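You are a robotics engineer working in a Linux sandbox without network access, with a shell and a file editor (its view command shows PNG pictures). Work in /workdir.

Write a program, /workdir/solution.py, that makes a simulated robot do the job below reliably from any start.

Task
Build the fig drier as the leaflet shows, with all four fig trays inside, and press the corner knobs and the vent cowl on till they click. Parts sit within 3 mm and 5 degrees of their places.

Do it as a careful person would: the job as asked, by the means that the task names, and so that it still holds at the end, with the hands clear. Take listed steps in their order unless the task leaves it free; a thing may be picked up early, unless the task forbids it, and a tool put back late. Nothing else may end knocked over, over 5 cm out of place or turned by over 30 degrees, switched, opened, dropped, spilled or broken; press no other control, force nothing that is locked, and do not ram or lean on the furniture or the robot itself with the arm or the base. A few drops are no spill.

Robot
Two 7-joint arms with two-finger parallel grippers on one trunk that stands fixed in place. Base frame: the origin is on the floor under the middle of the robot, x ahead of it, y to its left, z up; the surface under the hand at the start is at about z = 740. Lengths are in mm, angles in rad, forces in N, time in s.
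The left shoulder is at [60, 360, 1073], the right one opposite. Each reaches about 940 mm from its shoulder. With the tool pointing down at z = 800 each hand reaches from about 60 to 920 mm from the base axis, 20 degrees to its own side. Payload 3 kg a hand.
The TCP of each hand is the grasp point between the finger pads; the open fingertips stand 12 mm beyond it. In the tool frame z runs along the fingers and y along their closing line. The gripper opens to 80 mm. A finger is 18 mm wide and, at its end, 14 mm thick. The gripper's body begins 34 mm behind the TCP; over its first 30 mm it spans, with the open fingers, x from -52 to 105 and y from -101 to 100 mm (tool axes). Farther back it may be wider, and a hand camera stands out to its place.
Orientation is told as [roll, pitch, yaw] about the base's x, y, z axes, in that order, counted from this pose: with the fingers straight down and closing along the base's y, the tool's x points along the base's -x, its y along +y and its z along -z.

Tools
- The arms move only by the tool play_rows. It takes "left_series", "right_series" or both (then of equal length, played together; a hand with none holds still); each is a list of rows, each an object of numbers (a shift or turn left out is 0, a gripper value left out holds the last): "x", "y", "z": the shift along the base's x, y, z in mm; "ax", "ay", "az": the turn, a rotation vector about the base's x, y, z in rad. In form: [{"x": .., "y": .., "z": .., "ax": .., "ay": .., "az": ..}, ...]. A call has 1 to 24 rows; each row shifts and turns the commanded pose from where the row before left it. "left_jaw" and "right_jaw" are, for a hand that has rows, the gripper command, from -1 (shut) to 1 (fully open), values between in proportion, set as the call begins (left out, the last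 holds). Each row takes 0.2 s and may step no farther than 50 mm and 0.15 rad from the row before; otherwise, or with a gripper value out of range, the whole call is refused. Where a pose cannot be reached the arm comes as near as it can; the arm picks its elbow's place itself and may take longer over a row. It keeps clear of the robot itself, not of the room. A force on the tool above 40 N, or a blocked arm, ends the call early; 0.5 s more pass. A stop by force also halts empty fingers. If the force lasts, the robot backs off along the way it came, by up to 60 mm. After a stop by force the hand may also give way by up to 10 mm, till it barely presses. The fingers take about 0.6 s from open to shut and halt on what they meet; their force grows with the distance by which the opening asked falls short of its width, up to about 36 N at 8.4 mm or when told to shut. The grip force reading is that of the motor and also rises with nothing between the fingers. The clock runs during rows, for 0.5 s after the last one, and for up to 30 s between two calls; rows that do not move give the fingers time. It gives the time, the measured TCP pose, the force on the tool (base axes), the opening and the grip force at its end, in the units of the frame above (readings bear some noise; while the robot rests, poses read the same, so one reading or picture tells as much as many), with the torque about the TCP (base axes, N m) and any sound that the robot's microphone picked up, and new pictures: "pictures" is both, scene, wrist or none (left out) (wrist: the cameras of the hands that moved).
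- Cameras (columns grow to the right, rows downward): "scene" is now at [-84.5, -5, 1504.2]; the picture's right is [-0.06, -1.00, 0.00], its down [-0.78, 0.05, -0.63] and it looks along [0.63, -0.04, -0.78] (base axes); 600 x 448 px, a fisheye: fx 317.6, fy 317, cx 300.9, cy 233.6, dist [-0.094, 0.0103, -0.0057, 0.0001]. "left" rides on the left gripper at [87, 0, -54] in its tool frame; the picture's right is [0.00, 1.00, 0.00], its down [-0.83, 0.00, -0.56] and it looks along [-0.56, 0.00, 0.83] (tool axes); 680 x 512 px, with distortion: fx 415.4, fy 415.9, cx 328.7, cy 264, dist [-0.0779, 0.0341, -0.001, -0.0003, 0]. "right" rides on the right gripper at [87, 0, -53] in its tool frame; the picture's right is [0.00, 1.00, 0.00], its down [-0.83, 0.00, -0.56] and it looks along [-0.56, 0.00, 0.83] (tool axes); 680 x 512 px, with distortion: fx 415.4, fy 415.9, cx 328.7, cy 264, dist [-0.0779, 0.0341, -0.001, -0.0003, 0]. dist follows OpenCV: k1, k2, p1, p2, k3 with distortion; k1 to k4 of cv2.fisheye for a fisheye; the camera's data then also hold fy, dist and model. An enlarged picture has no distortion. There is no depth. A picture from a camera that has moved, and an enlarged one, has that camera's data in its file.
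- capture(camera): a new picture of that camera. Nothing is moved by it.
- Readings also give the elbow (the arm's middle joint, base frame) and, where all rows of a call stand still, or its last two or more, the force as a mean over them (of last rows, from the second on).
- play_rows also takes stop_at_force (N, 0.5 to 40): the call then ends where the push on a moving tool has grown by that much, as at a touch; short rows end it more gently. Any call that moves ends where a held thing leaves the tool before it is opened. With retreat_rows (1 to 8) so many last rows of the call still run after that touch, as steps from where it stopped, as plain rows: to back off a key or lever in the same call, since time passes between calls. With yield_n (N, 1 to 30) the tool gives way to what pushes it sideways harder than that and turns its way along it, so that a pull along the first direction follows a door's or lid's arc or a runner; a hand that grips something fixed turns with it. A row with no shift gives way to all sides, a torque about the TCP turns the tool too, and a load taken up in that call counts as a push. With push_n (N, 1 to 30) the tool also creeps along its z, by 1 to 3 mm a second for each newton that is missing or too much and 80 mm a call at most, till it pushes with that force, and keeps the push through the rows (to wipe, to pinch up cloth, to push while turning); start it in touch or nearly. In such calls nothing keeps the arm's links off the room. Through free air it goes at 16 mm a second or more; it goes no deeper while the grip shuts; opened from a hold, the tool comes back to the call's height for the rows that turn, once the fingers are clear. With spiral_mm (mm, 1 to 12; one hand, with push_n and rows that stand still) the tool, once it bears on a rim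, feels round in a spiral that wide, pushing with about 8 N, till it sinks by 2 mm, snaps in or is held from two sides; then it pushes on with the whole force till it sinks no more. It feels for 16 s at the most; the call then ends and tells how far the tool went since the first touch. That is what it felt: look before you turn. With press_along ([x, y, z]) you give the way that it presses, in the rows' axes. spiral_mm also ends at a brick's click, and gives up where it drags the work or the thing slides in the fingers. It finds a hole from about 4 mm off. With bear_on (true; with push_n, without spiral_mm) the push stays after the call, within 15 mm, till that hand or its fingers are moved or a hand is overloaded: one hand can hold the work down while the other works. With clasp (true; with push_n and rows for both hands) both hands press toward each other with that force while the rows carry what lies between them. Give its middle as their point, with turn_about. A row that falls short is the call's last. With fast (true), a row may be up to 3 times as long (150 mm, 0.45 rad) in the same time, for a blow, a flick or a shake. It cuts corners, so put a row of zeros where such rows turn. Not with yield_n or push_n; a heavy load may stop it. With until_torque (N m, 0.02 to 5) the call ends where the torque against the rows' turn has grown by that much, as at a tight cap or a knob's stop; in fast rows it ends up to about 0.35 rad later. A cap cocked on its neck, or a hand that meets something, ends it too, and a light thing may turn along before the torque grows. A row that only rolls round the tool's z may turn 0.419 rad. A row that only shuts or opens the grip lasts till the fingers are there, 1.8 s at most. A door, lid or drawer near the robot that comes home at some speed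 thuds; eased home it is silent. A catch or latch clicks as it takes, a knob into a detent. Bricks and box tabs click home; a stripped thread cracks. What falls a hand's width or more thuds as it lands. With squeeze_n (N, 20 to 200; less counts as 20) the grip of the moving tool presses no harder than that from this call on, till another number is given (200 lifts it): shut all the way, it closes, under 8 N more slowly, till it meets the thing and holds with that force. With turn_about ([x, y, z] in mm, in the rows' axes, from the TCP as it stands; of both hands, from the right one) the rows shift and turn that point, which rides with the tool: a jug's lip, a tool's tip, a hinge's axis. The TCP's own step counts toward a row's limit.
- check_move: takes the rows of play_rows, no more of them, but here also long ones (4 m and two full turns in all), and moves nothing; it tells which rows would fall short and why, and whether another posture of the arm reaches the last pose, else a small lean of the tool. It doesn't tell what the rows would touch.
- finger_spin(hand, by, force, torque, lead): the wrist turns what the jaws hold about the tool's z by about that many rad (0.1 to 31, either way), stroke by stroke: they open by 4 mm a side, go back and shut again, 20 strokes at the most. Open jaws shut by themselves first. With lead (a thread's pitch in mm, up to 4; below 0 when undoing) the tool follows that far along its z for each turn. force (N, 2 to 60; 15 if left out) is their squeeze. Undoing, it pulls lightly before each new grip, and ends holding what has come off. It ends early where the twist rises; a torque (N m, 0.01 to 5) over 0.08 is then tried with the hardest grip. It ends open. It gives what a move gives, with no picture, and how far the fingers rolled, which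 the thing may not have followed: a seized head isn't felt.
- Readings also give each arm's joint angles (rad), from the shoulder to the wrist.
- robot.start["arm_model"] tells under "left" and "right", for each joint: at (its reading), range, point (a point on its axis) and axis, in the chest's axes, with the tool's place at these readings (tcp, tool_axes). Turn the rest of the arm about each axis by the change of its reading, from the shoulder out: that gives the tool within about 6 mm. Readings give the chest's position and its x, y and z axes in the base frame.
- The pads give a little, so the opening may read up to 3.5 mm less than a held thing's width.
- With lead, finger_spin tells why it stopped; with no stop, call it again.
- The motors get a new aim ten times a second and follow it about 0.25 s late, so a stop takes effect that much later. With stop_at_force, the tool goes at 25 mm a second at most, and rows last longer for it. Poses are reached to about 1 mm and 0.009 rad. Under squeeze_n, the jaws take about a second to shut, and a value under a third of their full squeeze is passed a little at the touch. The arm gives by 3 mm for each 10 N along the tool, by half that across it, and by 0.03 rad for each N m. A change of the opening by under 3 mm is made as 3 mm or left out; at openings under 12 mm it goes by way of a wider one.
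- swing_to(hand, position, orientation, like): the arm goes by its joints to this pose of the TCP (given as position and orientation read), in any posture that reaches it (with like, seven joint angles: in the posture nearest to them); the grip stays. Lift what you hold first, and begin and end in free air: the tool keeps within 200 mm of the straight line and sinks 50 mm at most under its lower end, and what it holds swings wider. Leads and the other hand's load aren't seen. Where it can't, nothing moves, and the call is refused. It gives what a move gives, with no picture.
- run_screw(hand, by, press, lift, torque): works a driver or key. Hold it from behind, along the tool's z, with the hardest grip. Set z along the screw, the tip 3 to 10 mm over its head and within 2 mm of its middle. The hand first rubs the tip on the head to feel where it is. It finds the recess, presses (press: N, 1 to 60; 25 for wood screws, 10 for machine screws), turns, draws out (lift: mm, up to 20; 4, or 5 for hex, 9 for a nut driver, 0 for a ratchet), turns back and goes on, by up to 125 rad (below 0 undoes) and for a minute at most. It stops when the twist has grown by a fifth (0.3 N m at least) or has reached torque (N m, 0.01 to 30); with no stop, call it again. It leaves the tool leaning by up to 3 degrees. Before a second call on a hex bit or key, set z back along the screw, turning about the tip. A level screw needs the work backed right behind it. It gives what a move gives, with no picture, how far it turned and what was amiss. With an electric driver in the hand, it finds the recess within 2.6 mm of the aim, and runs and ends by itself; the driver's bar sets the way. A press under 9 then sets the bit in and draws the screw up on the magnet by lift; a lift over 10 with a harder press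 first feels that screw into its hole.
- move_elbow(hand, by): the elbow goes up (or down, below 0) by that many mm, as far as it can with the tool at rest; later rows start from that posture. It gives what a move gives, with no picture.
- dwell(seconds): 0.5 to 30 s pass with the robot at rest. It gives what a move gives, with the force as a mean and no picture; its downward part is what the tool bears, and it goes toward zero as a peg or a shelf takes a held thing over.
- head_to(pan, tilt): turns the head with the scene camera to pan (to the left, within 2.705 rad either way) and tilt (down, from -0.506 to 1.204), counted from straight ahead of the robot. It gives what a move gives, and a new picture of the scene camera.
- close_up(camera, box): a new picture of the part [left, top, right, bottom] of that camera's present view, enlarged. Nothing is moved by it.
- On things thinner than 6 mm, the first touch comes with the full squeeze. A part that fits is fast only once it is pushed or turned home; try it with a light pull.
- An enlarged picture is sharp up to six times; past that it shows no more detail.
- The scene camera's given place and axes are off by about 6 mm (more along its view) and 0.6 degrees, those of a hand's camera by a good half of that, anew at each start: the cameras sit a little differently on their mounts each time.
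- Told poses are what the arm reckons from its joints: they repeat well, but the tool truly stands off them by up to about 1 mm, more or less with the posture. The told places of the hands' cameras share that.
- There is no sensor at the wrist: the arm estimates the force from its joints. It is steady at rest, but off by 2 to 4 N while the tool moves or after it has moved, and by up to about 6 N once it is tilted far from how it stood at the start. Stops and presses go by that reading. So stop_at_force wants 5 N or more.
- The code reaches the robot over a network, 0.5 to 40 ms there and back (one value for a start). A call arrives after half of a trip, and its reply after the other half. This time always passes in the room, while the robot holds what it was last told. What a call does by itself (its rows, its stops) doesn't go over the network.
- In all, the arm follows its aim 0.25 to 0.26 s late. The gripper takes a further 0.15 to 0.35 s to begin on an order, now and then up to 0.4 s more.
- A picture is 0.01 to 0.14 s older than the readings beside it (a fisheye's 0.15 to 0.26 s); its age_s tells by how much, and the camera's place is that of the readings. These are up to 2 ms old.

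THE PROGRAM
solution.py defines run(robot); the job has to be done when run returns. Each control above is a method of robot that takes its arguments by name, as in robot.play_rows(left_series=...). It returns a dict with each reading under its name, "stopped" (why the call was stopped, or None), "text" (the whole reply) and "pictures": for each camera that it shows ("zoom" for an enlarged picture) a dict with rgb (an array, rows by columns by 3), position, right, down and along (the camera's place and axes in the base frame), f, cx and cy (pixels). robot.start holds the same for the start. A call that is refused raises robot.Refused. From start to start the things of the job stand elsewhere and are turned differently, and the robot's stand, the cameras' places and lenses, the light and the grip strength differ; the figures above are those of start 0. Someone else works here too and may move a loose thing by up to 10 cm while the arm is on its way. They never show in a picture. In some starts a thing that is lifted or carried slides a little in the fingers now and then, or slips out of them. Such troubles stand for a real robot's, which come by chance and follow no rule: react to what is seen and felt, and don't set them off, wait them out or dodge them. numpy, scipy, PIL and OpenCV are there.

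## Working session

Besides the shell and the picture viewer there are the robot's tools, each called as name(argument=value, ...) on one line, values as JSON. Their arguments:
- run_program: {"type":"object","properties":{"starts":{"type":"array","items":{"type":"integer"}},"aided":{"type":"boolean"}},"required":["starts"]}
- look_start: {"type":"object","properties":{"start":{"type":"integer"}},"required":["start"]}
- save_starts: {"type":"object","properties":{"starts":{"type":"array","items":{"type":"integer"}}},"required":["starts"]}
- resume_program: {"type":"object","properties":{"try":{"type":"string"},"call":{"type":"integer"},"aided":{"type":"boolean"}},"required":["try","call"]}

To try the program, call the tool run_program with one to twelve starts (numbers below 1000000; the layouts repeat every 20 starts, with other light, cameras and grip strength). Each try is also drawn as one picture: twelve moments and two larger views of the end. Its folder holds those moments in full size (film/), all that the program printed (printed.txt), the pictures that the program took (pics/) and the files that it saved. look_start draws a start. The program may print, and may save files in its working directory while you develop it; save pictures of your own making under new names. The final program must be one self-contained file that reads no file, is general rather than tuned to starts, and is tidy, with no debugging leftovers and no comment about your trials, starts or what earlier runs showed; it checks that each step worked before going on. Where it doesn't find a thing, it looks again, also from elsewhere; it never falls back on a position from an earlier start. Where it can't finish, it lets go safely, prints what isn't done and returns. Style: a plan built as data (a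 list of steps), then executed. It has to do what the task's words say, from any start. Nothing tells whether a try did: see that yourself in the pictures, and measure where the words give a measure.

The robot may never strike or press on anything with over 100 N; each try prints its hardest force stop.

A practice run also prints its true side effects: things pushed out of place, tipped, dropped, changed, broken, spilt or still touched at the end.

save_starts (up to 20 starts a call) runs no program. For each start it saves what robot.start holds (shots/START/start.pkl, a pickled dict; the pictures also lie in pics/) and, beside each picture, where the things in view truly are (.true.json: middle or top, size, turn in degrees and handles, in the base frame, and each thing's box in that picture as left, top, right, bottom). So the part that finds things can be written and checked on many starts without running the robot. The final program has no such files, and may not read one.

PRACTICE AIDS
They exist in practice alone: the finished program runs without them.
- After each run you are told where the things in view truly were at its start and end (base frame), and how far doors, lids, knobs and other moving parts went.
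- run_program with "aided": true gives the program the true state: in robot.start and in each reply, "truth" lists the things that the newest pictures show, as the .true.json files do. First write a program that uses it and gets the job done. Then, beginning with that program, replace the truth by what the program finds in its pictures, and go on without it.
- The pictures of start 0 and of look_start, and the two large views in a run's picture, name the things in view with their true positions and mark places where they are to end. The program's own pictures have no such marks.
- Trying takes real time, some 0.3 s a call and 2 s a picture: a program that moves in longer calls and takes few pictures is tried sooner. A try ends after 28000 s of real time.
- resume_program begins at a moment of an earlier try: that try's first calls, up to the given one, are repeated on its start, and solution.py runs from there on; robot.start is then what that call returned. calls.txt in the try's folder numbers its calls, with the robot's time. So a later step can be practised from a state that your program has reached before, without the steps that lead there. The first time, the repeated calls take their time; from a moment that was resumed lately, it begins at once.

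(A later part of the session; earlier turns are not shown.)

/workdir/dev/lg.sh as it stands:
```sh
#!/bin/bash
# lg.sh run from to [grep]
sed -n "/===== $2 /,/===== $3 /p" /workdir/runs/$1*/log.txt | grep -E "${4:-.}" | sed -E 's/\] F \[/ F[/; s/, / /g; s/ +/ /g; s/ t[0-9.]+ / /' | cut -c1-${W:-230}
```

run_program(starts=[90,81,82,83,84,85,86,87,88,89,91,92], aided=true)

```text
start 90: the program ran to its end; ended at 864 s after 602 calls; force stops 0; side effects: none; picture: runs/057_start90/film.png
truly, at the start (base frame, mm): drier base middle [791.0, 110.0, 749.0], turned -4.0 degrees; side frame middle [835.0, -86.0, 835.0], turned 90.0 degrees; side frame middle [835.0, -234.0, 835.0], turned -90.0 degrees; fly screen middle [835.0, -130.0, 815.0], turned 0.0 degrees; fly screen middle [835.0, -180.0, 815.0], turned 0.0 degrees; fig tray middle [628.0, 323.0, 749.0], turned -26.0 degrees; fig tray middle [611.0, 510.0, 749.0], turned 104.0 degrees; fig tray middle [844.0, 341.0, 749.0], turned -87.0 degrees; fig tray middle [824.0, 537.0, 749.0], turned -57.0 degrees; drier roof middle [634.0, -170.0, 752.0], turned -87.0 degrees; corner knob middle [637.0, -347.0, 750.0], turned -68.0 degrees; corner knob middle [671.0, -401.0, 750.0], turned -142.0 degrees; vent cowl middle [828.0, -399.0, 758.0], turned -22.0 degrees
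truly, at the end (base frame, mm): drier base middle [645.0, 63.0, 749.0], turned -4.0 degrees; side frame middle [568.0, 69.0, 831.0], turned 176.0 degrees; side frame middle [722.0, 59.0, 831.0], turned -4.0 degrees; fly screen middle [649.0, 131.0, 828.0], turned -4.0 degrees; fly screen middle [640.0, -3.0, 828.0], turned -4.0 degrees; fig tray middle [646.0, 64.0, 783.0], turned -4.0 degrees; fig tray middle [645.0, 64.0, 847.0], turned -4.0 degrees; fig tray middle [646.0, 63.0, 815.0], turned 176.0 degrees; fig tray middle [646.0, 64.0, 879.0], turned 176.0 degrees; drier roof middle [644.0, 64.0, 912.0], turned -4.0 degrees; corner knob middle [732.0, 126.0, 918.0], turned -31.0 degrees; corner knob middle [557.0, 1.0, 918.0], turned 98.0 degrees; corner knob middle [724.0, -10.0, 918.0], turned -141.0 degrees; corner knob middle [566.0, 137.0, 918.0], turned -104.0 degrees; vent cowl middle [644.0, 64.0, 932.0], turned 28.0 degrees
set the roof on the pegs: the drier roof slipped out of the fingers
built

start 81: the program ran to its end; ended at 748 s after 560 calls; force stops 0; side effects: none; picture: runs/057_start81/film.png
truly, at the start (base frame, mm): drier base middle [789.0, -79.0, 749.0], turned 0.0 degrees; side frame middle [835.0, -236.0, 835.0], turned 90.0 degrees; side frame middle [835.0, -384.0, 835.0], turned -90.0 degrees; fly screen middle [835.0, -280.0, 815.0], turned 0.0 degrees; fly screen middle [835.0, -330.0, 815.0], turned 0.0 degrees; fig tray middle [590.0, 69.0, 749.0], turned 94.0 degrees; fig tray middle [630.0, 380.0, 749.0], turned -122.0 degrees; fig tray middle [811.0, 141.0, 749.0], turned 10.0 degrees; fig tray middle [862.0, 328.0, 749.0], turned -92.0 degrees; drier roof middle [630.0, -297.0, 752.0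], turned -94.0 degrees; corner knob middle [567.0, -616.0, 750.0], turned 24.0 degrees; corner knob middle [564.0, -451.0, 750.0], turned 67.0 degrees; corner knob middle [747.0, -469.0, 750.0], turned 98.0 degrees; corner knob middle [698.0, -445.0, 750.0], turned 11.0 degrees; vent cowl middle [661.0, -514.0, 758.0], turned 132.0 degrees
truly, at the end (base frame, mm): drier base middle [666.0, -78.0, 749.0], turned 0.0 degrees; side frame middle [589.0, -78.0, 831.0], turned -180.0 degrees; side frame middle [744.0, -77.0, 831.0], turned 0.0 degrees; fly screen middle [667.0, -144.0, 828.0], turned 0.0 degrees; fly screen middle [666.0, -10.0, 828.0], turned 0.0 degrees; fig tray middle [667.0, -78.0, 783.0], turned 1.0 degrees; fig tray middle [666.0, -78.0, 847.0], turned -180.0 degrees; fig tray middle [666.0, -78.0, 815.0], turned 1.0 degrees; fig tray middle [665.0, -78.0, 879.0], turned -180.0 degrees; drier roof middle [666.0, -78.0, 912.0], turned 0.0 degrees; corner knob middle [583.0, -146.0, 918.0], turned 71.0 degrees; corner knob middle [750.0, -145.0, 918.0], turned 89.0 degrees; corner knob middle [582.0, -10.0, 918.0], turned 143.0 degrees; corner knob middle [749.0, -9.0, 918.0], turned 57.0 degrees; vent cowl middle [666.0, -78.0, 932.0], turned -178.0 degrees
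built

start 82: the program ran to its end; ended at 691 s after 536 calls; force stops 0; side effects: none; picture: runs/057_start82/film.png
truly, at the start (base frame, mm): drier base middle [748.0, -75.0, 749.0], turned 2.0 degrees; side frame middle [835.0, -236.0, 835.0], turned 90.0 degrees; side frame middle [835.0, -384.0, 835.0], turned -90.0 degrees; fly screen middle [835.0, -280.0, 815.0], turned 0.0 degrees; fly screen middle [835.0, -330.0, 815.0], turned 0.0 degrees; fig tray middle [606.0, 149.0, 749.0], turned 96.0 degrees; fig tray middle [649.0, 458.0, 749.0], turned 0.0 degrees; fig tray middle [834.0, 125.0, 749.0], turned -86.0 degrees; fig tray middle [824.0, 348.0, 749.0], turned 23.0 degrees; drier roof middle [641.0, -288.0, 752.0], turned -89.0 degrees; corner knob middle [564.0, -513.0, 750.0], turned -105.0 degrees; corner knob middle [523.0, -193.0, 750.0], turned -57.0 degrees; corner knob middle [799.0, -498.0, 750.0], turned 96.0 degrees; corner knob middle [556.0, -430.0, 750.0], turned 45.0 degrees; vent cowl middle [800.0, -574.0, 758.0], turned -63.0 degrees
truly, at the end (base frame, mm): drier base middle [701.0, -76.0, 749.0], turned 2.0 degrees; side frame middle [623.0, -79.0, 831.0], turned -178.0 degrees; side frame middle [777.0, -73.0, 831.0], turned 2.0 degrees; fly screen middle [703.0, -143.0, 828.0], turned 2.0 degrees; fly screen middle [698.0, -9.0, 828.0], turned 2.0 degrees; fig tray middle [701.0, -76.0, 783.0], turned -178.0 degrees; fig tray middle [699.0, -76.0, 847.0], turned 2.0 degrees; fig tray middle [699.0, -76.0, 879.0], turned -178.0 degrees; fig tray middle [700.0, -76.0, 815.0], turned 2.0 degrees; drier roof middle [700.0, -75.0, 912.0], turned 2.0 degrees; corner knob middle [619.0, -147.0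, 918.0], turned -62.0 degrees; corner knob middle [781.0, -5.0, 918.0], turned -50.0 degrees; corner knob middle [614.0, -11.0, 918.0], turned 144.0 degrees; vent cowl middle [700.0, -75.0, 932.0], turned -27.0 degrees
built

start 83: the program ran to its end; ended at 1155 s after 682 calls; force stops 0; side effects: none; picture: runs/057_start83/film.png
truly, at the start (base frame, mm): drier base middle [716.0, -26.0, 749.0], turned 179.0 degrees; side frame middle [835.0, -186.0, 835.0], turned 90.0 degrees; side frame middle [835.0, -334.0, 835.0], turned -90.0 degrees; fly screen middle [835.0, -230.0, 815.0], turned 0.0 degrees; fly screen middle [835.0, -280.0, 815.0], turned 0.0 degrees; fig tray middle [636.0, 225.0, 749.0], turned -14.0 degrees; fig tray middle [634.0, 460.0, 749.0], turned -5.0 degrees; fig tray middle [827.0, 243.0, 749.0], turned 134.0 degrees; fig tray middle [823.0, 440.0, 749.0], turned 22.0 degrees; drier roof middle [634.0, -235.0, 752.0], turned -90.0 degrees; corner knob middle [552.0, -378.0, 750.0], turned -145.0 degrees; corner knob middle [741.0, -146.0, 750.0], turned 92.0 degrees; corner knob middle [728.0, -485.0, 750.0], turned -159.0 degrees; vent cowl middle [647.0, -441.0, 758.0], turned -91.0 degrees
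truly, at the end (base frame, mm): drier base middle [646.0, -26.0, 749.0], turned 179.0 degrees; side frame middle [569.0, -24.0, 831.0], turned 179.0 degrees; side frame middle [723.0, -27.0, 831.0], turned -1.0 degrees; fly screen middle [647.0, 42.0, 828.0], turned -1.0 degrees; fig tray middle [646.0, -26.0, 783.0], turned -2.0 degrees; fig tray middle [646.0, -25.0, 815.0], turned -2.0 degrees; fig tray middle [646.0, -25.0, 879.0], turned -2.0 degrees; fig tray middle [646.0, -25.0, 847.0], turned -1.0 degrees; drier roof middle [646.0, -25.0, 912.0], turned -1.0 degrees; corner knob middle [564.0, 44.0, 918.0], turned -101.0 degrees; corner knob middle [728.0, -95.0, 918.0], turned -5.0 degrees; corner knob middle [731.0, 41.0, 918.0], turned 93.0 degrees; corner knob middle [561.0, -92.0, 918.0], turned -114.0 degrees; vent cowl middle [646.0, -25.0, 932.0], turned -61.0 degrees
slide fig tray 2 in: the fig tray is not where it was
slide the front screen down: the fly screen slipped out of the fingers
press corner knob 1 on till it clicks: the corner knob is not where it was
built

start 84: the program ran to its end; ended at 7180 s after 4029 calls; force stops 1, the hardest at 40 N; side effects: none; picture: runs/057_start84/film.png
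truly, at the start (base frame, mm): drier base middle [813.0, -26.0, 749.0], turned -87.0 degrees; side frame middle [835.0, -236.0, 835.0], turned 90.0 degrees; side frame middle [835.0, -384.0, 835.0], turned -90.0 degrees; fly screen middle [835.0, -280.0, 815.0], turned 0.0 degrees; fly screen middle [835.0, -330.0, 815.0], turned 0.0 degrees; fig tray middle [656.0, 210.0, 749.0], turned 3.0 degrees; fig tray middle [614.0, 392.0, 749.0], turned 163.0 degrees; fig tray middle [836.0, 195.0, 749.0], turned 25.0 degrees; fig tray middle [829.0, 401.0, 749.0], turned 58.0 degrees; drier roof middle [616.0, -285.0, 752.0], turned -89.0 degrees; corner knob middle [887.0, -523.0, 750.0], turned -66.0 degrees; corner knob middle [673.0, -149.0, 750.0], turned 38.0 degrees; corner knob middle [746.0, -478.0, 750.0], turned -140.0 degrees; corner knob middle [731.0, -583.0, 750.0], turned 13.0 degrees; vent cowl middle [601.0, -443.0, 758.0], turned 9.0 degrees; leaflet middle [1079.0, 246.0, 873.0], turned -91.0 degrees
truly, at the end (base frame, mm): drier base middle [677.0, -41.0, 749.0], turned -90.0 degrees; side frame middle [678.0, 36.0, 831.0], turned 90.0 degrees; side frame middle [677.0, -119.0, 831.0], turned -90.0 degrees; fly screen middle [610.0, -42.0, 828.0], turned 90.0 degrees; fig tray middle [678.0, -42.0, 847.0], turned 89.0 degrees; fig tray middle [679.0, -41.0, 783.0], turned 89.0 degrees; fig tray middle [678.0, -42.0, 815.0], turned 89.0 degrees; fig tray middle [678.0, -42.0, 879.0], turned 91.0 degrees; drier roof middle [678.0, -41.0, 912.0], turned -90.0 degrees; corner knob middle [896.0, -513.0, 751.0], turned 30.0 degrees; corner knob middle [610.0, 42.0, 918.0], turned -10.0 degrees; corner knob middle [609.0, -125.0, 918.0], turned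 63.0 degrees; vent cowl middle [601.0, -443.0, 758.0], turned 9.0 degrees
slide fig tray 4 in: the fig tray slipped out of the fingers
press corner knob 4 on till it clicks: the corner knob slipped out of the fingers
press corner knob 4 on till it clicks: no corner knob could be taken
press corner knob 4 on till it clicks: no corner knob could be taken
press corner knob 4 on till it clicks: no corner knob could be taken
press corner knob 4 on till it clicks: no corner knob could be taken
press corner knob 4 on till it clicks: the corner knob slipped out of the fingers
press corner knob 4 on till it clicks: no corner knob could be taken
press corner knob 4 on till it clicks: no corner knob could be taken
press corner knob 4 on till it clicks: no corner knob could be taken
press corner knob 4 on till it clicks: no corner knob could be taken
FAILED at 19 press corner knob 4 on till it clicks

start 85: the program ran to its end; ended at 812 s after 570 calls; force stops 0; side effects: none; picture: runs/057_start85/film.png
truly, at the start (base frame, mm): drier base middle [709.0, 5.0, 749.0], turned -95.0 degrees; side frame middle [835.0, -186.0, 835.0], turned 90.0 degrees; side frame middle [835.0, -334.0, 835.0], turned -90.0 degrees; fly screen middle [835.0, -230.0, 815.0], turned 0.0 degrees; fly screen middle [835.0, -280.0, 815.0], turned 0.0 degrees; fig tray middle [643.0, 236.0, 749.0], turned -83.0 degrees; fig tray middle [632.0, 434.0, 749.0], turned 146.0 degrees; fig tray middle [818.0, 231.0, 749.0], turned -103.0 degrees; fig tray middle [834.0, 445.0, 749.0], turned 106.0 degrees; drier roof middle [618.0, -231.0, 752.0], turned -91.0 degrees; corner knob middle [567.0, 34.0, 750.0], turned 42.0 degrees; corner knob middle [605.0, -439.0, 750.0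], turned -177.0 degrees; corner knob middle [747.0, -421.0, 750.0], turned 39.0 degrees; corner knob middle [804.0, -476.0, 750.0], turned 35.0 degrees; vent cowl middle [659.0, -384.0, 758.0], turned 81.0 degrees
truly, at the end (base frame, mm): drier base middle [633.0, 6.0, 749.0], turned -96.0 degrees; side frame middle [642.0, 82.0, 831.0], turned 84.0 degrees; side frame middle [624.0, -72.0, 831.0], turned -96.0 degrees; fly screen middle [566.0, 13.0, 828.0], turned 83.0 degrees; fig tray middle [634.0, 7.0, 783.0], turned -96.0 degrees; fig tray middle [634.0, 5.0, 815.0], turned 84.0 degrees; fig tray middle [633.0, 5.0, 847.0], turned -96.0 degrees; fig tray middle [633.0, 6.0, 879.0], turned 84.0 degrees; drier roof middle [634.0, 5.0, 912.0], turned -96.0 degrees; corner knob middle [575.0, 96.0, 918.0], turned 48.0 degrees; corner knob middle [710.0, 81.0, 918.0], turned -135.0 degrees; corner knob middle [556.0, -71.0, 918.0], turned 75.0 degrees; vent cowl middle [634.0, 5.0, 932.0], turned 118.0 degrees
built

start 86: the program ran to its end; ended at 746 s after 548 calls; force stops 0; side effects: none; picture: runs/057_start86/film.png
truly, at the start (base frame, mm): drier base middle [651.0, 92.0, 749.0], turned -89.0 degrees; side frame middle [835.0, -86.0, 835.0], turned 90.0 degrees; side frame middle [835.0, -234.0, 835.0], turned -90.0 degrees; fly screen middle [835.0, -130.0, 815.0], turned 0.0 degrees; fly screen middle [835.0, -180.0, 815.0], turned 0.0 degrees; fig tray middle [649.0, 317.0, 749.0], turned 6.0 degrees; fig tray middle [609.0, 487.0, 749.0], turned 23.0 degrees; fig tray middle [842.0, 302.0, 749.0], turned -176.0 degrees; fig tray middle [835.0, 526.0, 749.0], turned 67.0 degrees; drier roof middle [634.0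, -135.0, 752.0], turned -90.0 degrees; corner knob middle [698.0, -496.0, 750.0], turned 59.0 degrees; corner knob middle [614.0, -334.0, 750.0], turned 144.0 degrees; corner knob middle [540.0, -302.0, 750.0], turned 66.0 degrees; corner knob middle [619.0, -287.0, 750.0], turned 139.0 degrees; vent cowl middle [859.0, -329.0, 758.0], turned 156.0 degrees
truly, at the end (base frame, mm): drier base middle [605.0, 92.0, 749.0], turned -90.0 degrees; side frame middle [606.0, 170.0, 831.0], turned 89.0 degrees; side frame middle [605.0, 15.0, 831.0], turned -91.0 degrees; fly screen middle [538.0, 94.0, 828.0], turned 89.0 degrees; fly screen middle [673.0, 93.0, 828.0], turned 89.0 degrees; fig tray middle [607.0, 94.0, 815.0], turned 90.0 degrees; fig tray middle [606.0, 94.0, 783.0], turned -90.0 degrees; fig tray middle [606.0, 93.0, 879.0], turned -90.0 degrees; fig tray middle [606.0, 94.0, 847.0], turned 90.0 degrees; drier roof middle [606.0, 93.0, 912.0], turned -91.0 degrees; corner knob middle [673.0, 9.0, 918.0], turned 106.0 degrees; corner knob middle [537.0, 10.0, 918.0], turned -175.0 degrees; corner knob middle [538.0, 177.0, 918.0], turned 107.0 degrees; corner knob middle [674.0, 176.0, 918.0], turned 146.0 degrees; vent cowl middle [606.0, 93.0, 932.0], turned -154.0 degrees
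built

start 87: the program ran to its end; ended at 742 s after 567 calls; force stops 0; side effects: none; picture: runs/057_start87/film.png
truly, at the start (base frame, mm): drier base middle [786.0, 49.0, 749.0], turned 172.0 degrees; side frame middle [835.0, -136.0, 835.0], turned 90.0 degrees; side frame middle [835.0, -284.0, 835.0], turned -90.0 degrees; fly screen middle [835.0, -180.0, 815.0], turned 0.0 degrees; fly screen middle [835.0, -230.0, 815.0], turned 0.0 degrees; fig tray middle [615.0, 251.0, 749.0], turned -99.0 degrees; fig tray middle [638.0, 439.0, 749.0], turned -3.0 degrees; fig tray middle [814.0, 263.0, 749.0], turned -118.0 degrees; fig tray middle [810.0, 507.0, 749.0], turned -88.0 degrees; drier roof middle [632.0, -196.0, 752.0], turned -82.0 degrees; corner knob middle [723.0, -344.0, 750.0], turned 140.0 degrees; corner knob middle [581.0, -344.0, 750.0], turned 85.0 degrees; corner knob middle [827.0, -350.0, 750.0], turned 79.0 degrees; corner knob middle [628.0, -368.0, 750.0], turned -177.0 degrees; vent cowl middle [674.0, -454.0, 758.0], turned 56.0 degrees
truly, at the end (base frame, mm): drier base middle [665.0, 32.0, 749.0], turned 174.0 degrees; side frame middle [589.0, 40.0, 831.0], turned 174.0 degrees; side frame middle [743.0, 24.0, 831.0], turned -6.0 degrees; fly screen middle [673.0, 99.0, 828.0], turned -6.0 degrees; fly screen middle [659.0, -34.0, 828.0], turned -6.0 degrees; fig tray middle [665.0, 33.0, 847.0], turned -6.0 degrees; fig tray middle [667.0, 32.0, 783.0], turned -7.0 degrees; fig tray middle [666.0, 32.0, 815.0], turned 174.0 degrees; fig tray middle [666.0, 32.0, 879.0], turned 174.0 degrees; drier roof middle [666.0, 33.0, 912.0], turned -6.0 degrees; corner knob middle [741.0, -45.0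, 918.0], turned 156.0 degrees; corner knob middle [756.0, 91.0, 918.0], turned 121.0 degrees; corner knob middle [575.0, -26.0, 918.0], turned -175.0 degrees; corner knob middle [590.0, 109.0, 918.0], turned -141.0 degrees; vent cowl middle [666.0, 33.0, 932.0], turned 111.0 degrees
built

start 88: the program ran to its end; ended at 758 s after 562 calls; force stops 0; side effects: none; picture: runs/057_start88/film.png
truly, at the start (base frame, mm): drier base middle [802.0, -10.0, 749.0], turned -91.0 degrees; side frame middle [835.0, -186.0, 835.0], turned 90.0 degrees; side frame middle [835.0, -334.0, 835.0], turned -90.0 degrees; fly screen middle [835.0, -230.0, 815.0], turned 0.0 degrees; fly screen middle [835.0, -280.0, 815.0], turned 0.0 degrees; fig tray middle [660.0, 209.0, 749.0], turned 170.0 degrees; fig tray middle [614.0, 375.0, 749.0], turned -177.0 degrees; fig tray middle [877.0, 202.0, 749.0], turned 91.0 degrees; fig tray middle [808.0, 387.0, 749.0], turned -99.0 degrees; drier roof middle [649.0, -253.0, 752.0], turned -88.0 degrees; corner knob middle [715.0, -576.0, 750.0], turned -77.0 degrees; corner knob middle [524.0, -379.0, 750.0], turned -53.0 degrees; corner knob middle [564.0, -429.0, 750.0], turned 75.0 degrees; corner knob middle [831.0, -438.0, 750.0], turned 118.0 degrees; vent cowl middle [669.0, -413.0, 758.0], turned 162.0 degrees
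truly, at the end (base frame, mm): drier base middle [665.0, -16.0, 749.0], turned -94.0 degrees; side frame middle [670.0, 61.0, 831.0], turned 86.0 degrees; side frame middle [660.0, -93.0, 831.0], turned -94.0 degrees; fly screen middle [598.0, -12.0, 828.0], turned 86.0 degrees; fly screen middle [732.0, -20.0, 828.0], turned 86.0 degrees; fig tray middle [665.0, -18.0, 879.0], turned -94.0 degrees; fig tray middle [665.0, -15.0, 783.0], turned 86.0 degrees; fig tray middle [665.0, -15.0, 815.0], turned 86.0 degrees; fig tray middle [666.0, -17.0, 847.0], turned -94.0 degrees; drier roof middle [665.0, -16.0, 912.0], turned -94.0 degrees; corner knob middle [603.0, 72.0, 918.0], turned -10.0 degrees; corner knob middle [739.0, 63.0, 918.0], turned 105.0 degrees; corner knob middle [592.0, -95.0, 918.0], turned 154.0 degrees; vent cowl middle [665.0, -16.0, 932.0], turned -173.0 degrees
built

start 89: the program ran to its end; ended at 848 s after 597 calls; force stops 0; side effects: none; picture: runs/057_start89/film.png
truly, at the start (base frame, mm): drier base middle [865.0, -41.0, 749.0], turned -1.0 degrees; side frame middle [835.0, -186.0, 835.0], turned 90.0 degrees; side frame middle [835.0, -334.0, 835.0], turned -90.0 degrees; fly screen middle [835.0, -230.0, 815.0], turned 0.0 degrees; fly screen middle [835.0, -280.0, 815.0], turned 0.0 degrees; fig tray middle [586.0, 148.0, 749.0], turned 83.0 degrees; fig tray middle [623.0, 350.0, 749.0], turned -122.0 degrees; fig tray middle [827.0, 189.0, 749.0], turned -112.0 degrees; fig tray middle [836.0, 372.0, 749.0], turned -83.0 degrees; drier roof middle [648.0, -199.0, 752.0], turned -91.0 degrees; corner knob middle [708.0, -422.0, 750.0], turned 74.0 degrees; corner knob middle [629.0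, -331.0, 750.0], turned -73.0 degrees; corner knob middle [688.0, -534.0, 750.0], turned -91.0 degrees; corner knob middle [667.0, -376.0, 750.0], turned -45.0 degrees; vent cowl middle [891.0, -473.0, 758.0], turned 64.0 degrees
truly, at the end (base frame, mm): drier base middle [643.0, 13.0, 749.0], turned -1.0 degrees; side frame middle [566.0, 14.0, 831.0], turned 179.0 degrees; side frame middle [721.0, 12.0, 831.0], turned -1.0 degrees; fly screen middle [645.0, 80.0, 828.0], turned -1.0 degrees; fig tray middle [644.0, 14.0, 847.0], turned 179.0 degrees; fig tray middle [645.0, 13.0, 815.0], turned 179.0 degrees; fig tray middle [643.0, 13.0, 783.0], turned 179.0 degrees; fig tray middle [645.0, 11.0, 879.0], turned 179.0 degrees; drier roof middle [644.0, 13.0, 912.0], turned -1.0 degrees; corner knob middle [562.0, 82.0, 918.0], turned 117.0 degrees; corner knob middle [728.0, 80.0, 918.0], turned -48.0 degrees; corner knob middle [559.0, -54.0, 918.0], turned -42.0 degrees; corner knob middle [726.0, -56.0, 918.0], turned -19.0 degrees; vent cowl middle [644.0, 13.0, 932.0], turned 105.0 degrees
clear a place to build at: the fingers met something beside the fig tray
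built

start 91: the program ran to its end; ended at 800 s after 569 calls; force stops 0; side effects: none; picture: runs/057_start91/film.png
truly, at the start (base frame, mm): drier base middle [779.0, 99.0, 749.0], turned -87.0 degrees; side frame middle [835.0, -86.0, 835.0], turned 90.0 degrees; side frame middle [835.0, -234.0, 835.0], turned -90.0 degrees; fly screen middle [835.0, -130.0, 815.0], turned 0.0 degrees; fly screen middle [835.0, -180.0, 815.0], turned 0.0 degrees; fig tray middle [625.0, 357.0, 749.0], turned -124.0 degrees; fig tray middle [626.0, 550.0, 749.0], turned -26.0 degrees; fig tray middle [853.0, 328.0, 749.0], turned 137.0 degrees; fig tray middle [854.0, 595.0, 749.0], turned 119.0 degrees; drier roof middle [650.0, -148.0, 752.0], turned -88.0 degrees; corner knob middle [927.0, -348.0, 750.0], turned 116.0 degrees; corner knob middle [762.0, -334.0, 750.0], turned -147.0 degrees; corner knob middle [626.0, -442.0, 750.0], turned -136.0 degrees; corner knob middle [625.0, -369.0, 750.0], turned -58.0 degrees; vent cowl middle [564.0, -327.0, 758.0], turned -55.0 degrees
truly, at the end (base frame, mm): drier base middle [617.0, 78.0, 749.0], turned -88.0 degrees; side frame middle [615.0, 156.0, 831.0], turned 92.0 degrees; side frame middle [620.0, 1.0, 831.0], turned -88.0 degrees; fly screen middle [550.0, 76.0, 828.0], turned 92.0 degrees; fig tray middle [619.0, 78.0, 783.0], turned 92.0 degrees; fig tray middle [617.0, 77.0, 847.0], turned -88.0 degrees; fig tray middle [618.0, 78.0, 815.0], turned 92.0 degrees; fig tray middle [618.0, 79.0, 879.0], turned 92.0 degrees; drier roof middle [618.0, 78.0, 912.0], turned -88.0 degrees; corner knob middle [547.0, 159.0, 918.0], turned -108.0 degrees; corner knob middle [553.0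, -8.0, 918.0], turned -101.0 degrees; corner knob middle [682.0, 164.0, 918.0], turned -12.0 degrees; vent cowl middle [618.0, 78.0, 932.0], turned -25.0 degrees
built

start 92: the program ran to its end; ended at 912 s after 620 calls; force stops 0; side effects: none; picture: runs/057_start92/film.png
truly, at the start (base frame, mm): drier base middle [792.0, -1.0, 749.0], turned -91.0 degrees; side frame middle [835.0, -186.0, 835.0], turned 90.0 degrees; side frame middle [835.0, -334.0, 835.0], turned -90.0 degrees; fly screen middle [835.0, -230.0, 815.0], turned 0.0 degrees; fly screen middle [835.0, -280.0, 815.0], turned 0.0 degrees; fig tray middle [671.0, 240.0, 749.0], turned -93.0 degrees; fig tray middle [646.0, 429.0, 749.0], turned 153.0 degrees; fig tray middle [594.0, -31.0, 749.0], turned -84.0 degrees; fig tray middle [825.0, 415.0, 749.0], turned 99.0 degrees; drier roof middle [625.0, -243.0, 752.0], turned -94.0 degrees; corner knob middle [601.0, -389.0, 750.0], turned 172.0 degrees; corner knob middle [764.0, -563.0, 750.0], turned 121.0 degrees; corner knob middle [742.0, -394.0, 750.0], turned 171.0 degrees; vent cowl middle [772.0, -484.0, 758.0], turned 130.0 degrees
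truly, at the end (base frame, mm): drier base middle [625.0, 27.0, 749.0], turned -91.0 degrees; side frame middle [627.0, 104.0, 831.0], turned 89.0 degrees; side frame middle [624.0, -50.0, 831.0], turned -91.0 degrees; fly screen middle [558.0, 28.0, 828.0], turned 89.0 degrees; fly screen middle [692.0, 25.0, 828.0], turned 89.0 degrees; fig tray middle [627.0, 28.0, 783.0], turned -91.0 degrees; fig tray middle [627.0, 28.0, 815.0], turned 89.0 degrees; fig tray middle [626.0, 28.0, 879.0], turned -91.0 degrees; fig tray middle [626.0, 28.0, 847.0], turned 89.0 degrees; drier roof middle [626.0, 27.0, 912.0], turned -91.0 degrees; corner knob middle [559.0, 112.0, 918.0], turned -146.0 degrees; corner knob middle [556.0, -55.0, 918.0], turned 170.0 degrees; corner knob middle [695.0, 109.0, 918.0], turned -180.0 degrees; vent cowl middle [626.0, 27.0, 932.0], turned 174.0 degrees
slide fig tray 1 in: the fig tray is not where it was
built
```

```bash
cd /workdir; for s in 81 82 83 84 85 86 87 88 89 90 91 92; do echo -n "$s: "; grep "=====" runs/057_start$s/log.txt | tail -1 | cut -c1-100; done; sed -n '/===== 19/,$p' runs/057_start84/log.txt | grep -E "!!!|grip " | cut -c1-200 | head -40
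```

```text
81: 558 ===== 21 take the hands clear 1373s 421MB
82: 534 ===== 21 take the hands clear 1139s 433MB
83: 680 ===== 21 take the hands clear 2109s 567MB
84: 523 ===== 19 press corner knob 4 on till it clicks 1184s 416MB
85: 568 ===== 21 take the hands clear 1338s 394MB
86: 546 ===== 21 take the hands clear 1377s 383MB
87: 564 ===== 21 take the hands clear 1245s 391MB
88: 560 ===== 21 take the hands clear 1434s 418MB
89: 595 ===== 21 take the hands clear 1556s 393MB
90: 600 ===== 21 take the hands clear 1468s 540MB
91: 567 ===== 21 take the hands clear 1360s 381MB
92: 617 ===== 21 take the hands clear 1560s 381MB
529   grip right corner knob 18  tilt 0.30
535 !!! press corner knob 4 on till it clicks: the corner knob slipped out of the fingers
548 !!! inspect corner knob True q [74.1 70.1 69.6 69.3] mid [907.5 -527.7 750.6] tilt 90 true [906.0, -529.0] z738.0 yaw-140.0 tilt90 25s
554   grip right corner knob rough  tilt 0.50
581 !!! inspect corner knob True q [58.3 57.9 57.3 55.0] mid [895.3 -526.5 751.4] tilt 92 true [895.0, -528.0] z738.0 yaw-157.0 tilt90 23s
588   grip right corner knob 34  tilt 0.51
618 !!! inspect corner knob True q [70.3 69.9 69.7 69.4] mid [894.2 -523.1 750.1] tilt 90 true [896.0, -527.0] z738.0 yaw-128.0 tilt90 23s
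627   grip right corner knob 28  tilt 0.37
656 !!! inspect corner knob True q [65.3 65.1 65.1 64.8] mid [890.0 -515.3 750.1] tilt 179 true [889.0, -517.0] z740.0 yaw19.0 tilt180 29s
665   grip right corner knob 38  tilt 0.45
691 !!! inspect corner knob True q [64.6 64.4 64.2 64.1] mid [895.6 -519.4 750.7] tilt 90 true [895.0, -521.0] z736.0 yaw-152.0 tilt90 26s
702   grip right corner knob 35  tilt 0.68
733 !!! inspect corner knob True q [66.6 66.1 65.3 64.7] mid [900.0 -526.2 750.1] tilt 92 true [899.0, -528.0] z736.0 yaw-135.0 tilt90 26s
744   grip right corner knob 34  tilt 0.50
771 !!! inspect corner knob True q [63.3 63.3 62.0 60.7] mid [893.6 -531.2 750.5] tilt 90 true [892.0, -533.0] z738.0 yaw45.0 tilt90 22s
782   grip right corner knob 34  tilt 0.53
812 !!! inspect corner knob True q [63.9 63.4 61.3 61.3] mid [895.9 -529.0 750.5] tilt 91 true [895.0, -531.0] z736.0 yaw45.0 tilt90 27s
822   grip right corner knob 34  tilt 0.52
848 !!! inspect corner knob True q [65.9 65.2 64.9 64.1] mid [900.2 -524.7 750.3] tilt 90 true [899.0, -526.0] z736.0 yaw46.0 tilt90 25s
857   grip right corner knob 34  tilt 0.53
884 !!! inspect corner knob True q [63.6 63.3 63.3 62.9] mid [899.6 -527.2 750.1] tilt 90 true [898.0, -528.0] z736.0 yaw46.0 tilt90 26s
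894   grip right corner knob 34  tilt 0.53
908 !!! press corner knob 4 on till it clicks: no corner knob could be taken
922 !!! inspect corner knob True q [77.2 76.3 75.6 75.6] mid [900.0 -525.0 750.5] tilt 90 true [899.0, -527.0] z736.0 yaw45.0 tilt90 25s
932   grip right corner knob 34  tilt 0.53
959 !!! inspect corner knob True q [70.3 69.9 69.9 68.0] mid [903.3 -522.6 750.7] tilt 90 true [902.0, -525.0] z738.0 yaw45.0 tilt90 26s
969   grip right corner knob 34  tilt 0.53
995 !!! inspect corner knob True q [74.3 73.2 73.0 73.0] mid [895.4 -528.2 750.4] tilt 90 true [894.0, -530.0] z736.0 yaw44.0 tilt90 20s
1006   grip right corner knob 34  tilt 0.52
1036 !!! inspect corner knob True q [66.6 66.2 66.1 65.6] mid [903.2 -522.9 750.7] tilt 90 true [902.0, -525.0] z738.0 yaw46.0 tilt90 27s
1046   grip right corner knob 34  tilt 0.53
1072 !!! inspect corner knob True q [69.5 64.6 60.8 60.3] mid [896.9 -527.1 751.6] tilt 86 true [896.0, -529.0] z736.0 yaw35.0 tilt86 27s
1084   grip right corner knob 33  tilt 0.45
1116 !!! inspect corner knob True q [67.9 66.7 66.6 63.9] mid [907.2 -519.0 750.1] tilt 93 true [906.0, -521.0] z738.0 yaw-134.0 tilt90 27s
1126   grip right corner knob 35  tilt 0.62
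1156 !!! inspect corner knob True q [66.5 65.9 65.7 64.4] mid [898.6 -524.8 750.2] tilt 92 true [898.0, -527.0] z738.0 yaw-136.0 tilt90 27s
1167   grip right corner knob 34  tilt 0.50
1195 !!! inspect corner knob True q [77.1 74.9 74.8 74.5] mid [901.0 -521.8 750.8] tilt 90 true [900.0, -524.0] z736.0 yaw-132.0 tilt90 24s
1203   grip right corner knob 34  tilt 0.53
1232 !!! inspect corner knob True q [58.1 57.3 57.2 56.1] mid [897.7 -526.8 752.1] tilt 86 true [897.0, -529.0] z736.0 yaw-125.0 tilt86 25s
```

```bash
cd /workdir && grep -n "passed its limit" runs/057_start84/log.txt | cut -c1-260 | head -3; echo; W=210 dev/lg.sh 057_start89 13 15 | grep -E "adj|push_tray|feel|=====" | head -40
```

```text
600:567 set_jaws<let_go r t800.3 2 [0. 0. 0.] -> [894.8, -526.7, 755.3] [0.003, -0.487, -0.271] F [-1.2, -0.9, 0.3] w 35.9 STOP stopped in row 2 (right hand): the force on the tool passed its limit at 40 N (the readings are from after the stop); the commanded 

330 ===== 13 slide fig tray 4 in 861s 393MB
342 feel<close_on l 7 [ -0. 0. -26.] -> [778.7 364.9 758.5] [-0.002 0.002 1.686 F[-2.8 -2.3 -0.7] w 28.6 
347 adj line_up TRAY n1 q 0.57 0.66 0.65 0.78 [0.9 0.8 1.3 0.0 0.1 -0.1] [1.4 0.3 -1.1 -0.5 0.1 0.2] at [647.4 186.3 887.3 -0.8 0.5 -0.3] rel [-0.9 173.4 145.8 -0.8 0.4 0.4] true [646.0 187.0] z885.0 yaw180.0 t
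352 adj engage TRAY n1 q 0.64 0.65 0.67 0.75 [-0.8 -0.9 2.1 0.0 0.1 0.1] [0.0 -0.1 0.5 0.5 -0.2 0.0] at [647.6 124.2 875.0 0.7 -0.0 -0.7] rel [1.0 112.2 132.6 0.6 -0.1 -0.1] true [646.0 124.0] z873.0 yaw179.0 t
353 feel<slide_in l 15 [ -1.8 -70.2 1.3] -> [645.4 109.5 895.1] [0.012 0.002 -0.016 F[-0.7 -0.2 -3.3] w 6.4 
354 feel<slide_in l 4 [ 0. 0. -4.6] -> [645.8 109.9 890.3] [0.009 0.0 -0.016 F[-0.9 -0.9 -3.1] w 6.4 
358 travel<push_tray l 1 [-0.1 -0.8 0.1] -> [647.2 177.1 908.5] [0.003 0.005 -0.012 F[0.0 -0.7 0.1] w 28.4 
359 set_jaws<push_tray l 2 [0. 0. 0.] -> [647.2 177.1 908.5] [0.003 0.005 -0.012 F[0.1 -0.7 0.1] w 80.0 
360 settle<push_tray l 1 [ 0. -1.8 -18.1] -> [647.5 174.4 890.0] [0.003 0.005 -0.012 F[0.0 0.9 -0.8] w 80.0 
361 settle<push_tray l 1 [0. 1. 0.] -> [647.1 176.1 890.0] [0.003 0.005 -0.012 F[-0.6 -0.2 -0.6] w 80.0 
362 settle<push_tray l 1 [ 0. -1. 0.] -> [647.2 175.1 890.2] [0.003 0.005 -0.012 F[0.2 -0.4 -1.6] w 80.0 
363 feel<push_tray l 11 [ -0.5 -43.8 -0. ] -> [647.1 131.1 889.7] [0.003 0.005 -0.012 F[-0.5 0.4 -1.4] w 80.0 
365 adj push_tray TRAY n1 q 0.71 0.62 0.66 0.77 [-0.2 -0.4 1.1 -0.1 0.1 0.1] [1.3 -0.0 0.3 -0.2 -0.0 0.3] at [646.5 15.0 871.5 -0.3 0.1 -0.3] rel [1.3 3.1 130.3 -0.2 -0.0 0.3] true [645.0 17.0] z870.0 yaw179.0 
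366 feel<push_tray l 1 [-0. -3.6 -0. ] -> [647.1 127.6 890.6] [0.002 0.005 -0.014 F[-0.1 -1.7 -0.6] w 80.0 
368 adj push_tray TRAY n1 q 0.72 0.74 0.62 0.78 [-0.1 0.2 1.2 -0.2 0.1 -0.0] [1.2 -0.1 0.3 -0.2 -0.0 0.3] at [646.3 12.0 871.7 -0.4 0.1 -0.3] rel [1.2 -0.4 130.3 -0.2 -0.0 0.3] true [645.0 13.0] z870.0 yaw179.0
369 push_tray<build_in l 5 [ 0.1 5. 60. ] -> [646.7 132.7 950.2] [0.004 0.005 -0.012 F[0.0 0.5 -3.4] w 80.0 
369 ===== 14 slide the front screen down 947s 393MB
380 feel<close_on r 7 [ -0.1 -0. -26. ] -> [837.7 -230.0 882.1] [-0.002 0.003 -0.005 F[-0.3 -0.7 -0.2] w 29.5 
385 adj line_up SCREEN n1 q 0.68 0.68 0.60 0.66 [-1.3 1.0 -1.3 0.1 0.2 -0.3] [-1.7 -0.4 1.5 -0.0 -0.3 -0.3] at [647.0 80.5 941.5 -0.3 -0.2 89.4] rel [1.7 67.8 202.6 -0.5 -0.3 90.4] true [646.0 81.0] z942.0 yaw0
394 adj engage SCREEN n1 q 0.73 0.80 0.60 0.61 [0.7 -0.0 -1.3 0.1 -0.0 -0.1] [0.5 -0.5 -0.3 -0.1 -0.2 -0.1] at [646.6 79.3 890.4 0.0 -0.3 88.8] rel [1.2 66.5 151.6 -0.0 -0.2 89.8] true [645.0 80.0] z892.0 yaw-1
397 feel<stand_in r 24 [ 0. 0. -95.4] -> [647.1 80.5 931.9] [0.003 0.01 -0.014 F[-0.7 -0.8 -0.7] w 7.0 
398 feel<stand_in r 8 [ 0. 0. -31.8] -> [646.8 80.5 900.4] [0.004 0.01 -0.012 F[-0.1 -1.8 -0.2] w 7.0 
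402 adj stand_in SCREEN n1 q 0.72 0.77 0.60 0.58 [0.0 -0.3 -0.7 0.1 0.0 0.0] [-2.0 0.1 -1.3 -0.0 1.0 0.2] at [645.3 77.8 756.1 -0.7 0.7 89.3] rel [-0.1 65.1 16.7 -0.8 0.7 90.2] true [644.0 80.0] z758.0 yaw-1.0 
402 ===== 15 set the roof on the pegs 1065s 393MB
```

```bash
cd /workdir && W=210 dev/lg.sh 057_start89 4 5 | head -24; grep -n "TRAY" src/20_shapes.py | head -20; grep -n "GROOVE_Y\|^POST" src/20_shapes.py | head
```

```text
52 ===== 4 clear a place to build at 210s 393MB
53 cross<travel r 13 [-32.2 421.9 -0.9] -> [790.9 -46.6 970.6] [0.002 0.003 -0.001 F[0.1 1.3 -0.2] w 80.0 
54 fit candidates<visit BASE q=0.90 [866.1 -41.1 738.9 0.0 0.1 -0.6] d [0.6 0.2 -1.2 0.0 0.1 -0.6] true [865.0 -41.0] z740.0 yaw-1.0 tilt0
56 cross<withdraw r 21 [-460.9 -573.4 79.4] -> [331.9 -620.2 1050.5] [-0.002 -0.002 0.002 F[-0.8 -0.7 -0.6] w 80.0 
57 cross<travel l 20 [ 476.3 -487.3 -77.6] -> [806.6 134.3 971.4] [0.0 0.0 1.185 F[-1.9 0.6 -1.5] w 80.0 
58 fit candidates<visit TRAY q=0.74 [827.5 188.6 741.2 -0.0 0.0 68.2] d [-0.9 -0.4 1.1 -0.0 0.0 0.1] true [827.0 189.0] z740.0 yaw-112.0 tilt0
59 set_jaws<pick l 2 [0. 0. 0.] -> [806.9 135.0 971.2] [-0.002 0.0 1.185 F[-2.5 1.7 -2.0] w 27.6 
60 cross<travel l 7 [-32.3 74.8 0.9] -> [774.4 209.8 972.3] [-0.002 0.0 1.185 F[1.9 -1.8 -1.5] w 27.6 
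61 cross<travel l 5 [ 0.2 0. -179.1] -> [774.4 209.9 793.8] [0.0 0.002 1.194 F[-0.1 -0.4 -0.2] w 27.6 
61 grip left fig tray 0 tilt 0.00
62 fit sight<close_on TRAY q=0.44 [828.0 186.7 742.3 -0.0 0.0 68.0] d [-1.6 -1.2 1.2 0.0 0.0 -0.2] true [787.0 203.0] z740.0 yaw-112.0 tilt0
63 settle<close_on l 1 [ 0.7 -1.8 -8.5] -> [774.9 208.1 785.3] [0.0 0.002 1.185 F[-1.0 -1.2 0.0] w 27.6 
64 feel<close_on l 7 [ -0. -0. -26.] -> [774.9 207.7 767.5] [0.002 0.002 1.185 F[-0.3 -0.3 1.1] w 27.6 STOP touch row 7 
65 close_on<close_on l 3 [ 0.1 0. 45. ] -> [774.7 208.3 811.1] [0.002 0.002 1.185 F[1.2 0.2 -1.0] w 27.6 
65 !!! clear a place to build at: the fingers met something beside the fig tray
66 cross<withdraw l 23 [-444.7 411.7 238.9] -> [331.0 620.1 1051.1] [0.004 -0.007 0.0 F[-0.5 -1.9 -0.8] w 27.6 
67 cross<travel r 21 [459.7 572.9 -78.4] -> [791.6 -47.9 972.0] [0.002 0.004 -0.003 F[-1.8 0.4 0.0] w 80.0 
68 fit candidates<visit BASE q=0.92 [866.1 -40.5 738.7 -0.0 0.1 -0.5] d [0.6 0.8 -1.4 -0.0 0.1 -0.5] true [865.0 -41.0] z740.0 yaw-1.0 tilt0
70 set_jaws<pick l 2 [0. 0. 0.] -> [330.9 619.6 1051.2] [0.004 -0.007 0.0 F[-0.2 0.4 -1.8] w 80.0 
71 cross<withdraw r 21 [-461.6 -572.1 78. ] -> [328.8 -618.7 1050.1] [0.002 -0.004 0.004 F[-0.8 1.0 0.3] w 80.0 
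72 cross<travel l 19 [ 516.1 -376.7 -79.1] -> [847.4 243.9 972.3] [0.0 0.002 -1.953 F[0.3 -1.3 0.1] w 80.0 
73 fit candidates<visit TRAY q=0.72 [768.2 208.9 741.8 0.0 -0.0 68.3] d [1.4 -1.0 1.7 0.0 -0.1 0.2] true [767.0 210.0] z740.0 yaw-112.0 tilt0
74 cross<withdraw l 18 [-517.4 376.1 77.7] -> [331.0 618.6 1049.7] [0.0 0.0 -0.002 F[1.0 -0.2 0.3] w 80.0 
75 cross<travel r 21 [462.6 571.9 -78. ] -> [792.9 -47.3 972.1] [-0.005 0.0 -0.004 F[-0.1 -0.9 -0.6] w 80.0 
118:BASE_HEIGHT, FRAME_HEIGHT, SCREEN_HEIGHT, TRAY_HEIGHT, ROOF_HEIGHT = 18.0, 141.7, 140.0, 18.0, 8.0
120:TRAY_DEPTH, TRAY_WALL = 121.0, 7.0
139:TRAY = Shape(boxes=[box(side * 63, side * 70, -60.5, 60.5, 0, TRAY_HEIGHT) for side in (1, -1)]
140:             + [box(-63, 63, side * 53.5, side * 60.5, 0, TRAY_HEIGHT) for side in (1, -1)],
115:POST_X, POST_Y = 84.0, 68.0
116:GROOVE_Y = 67.1
```

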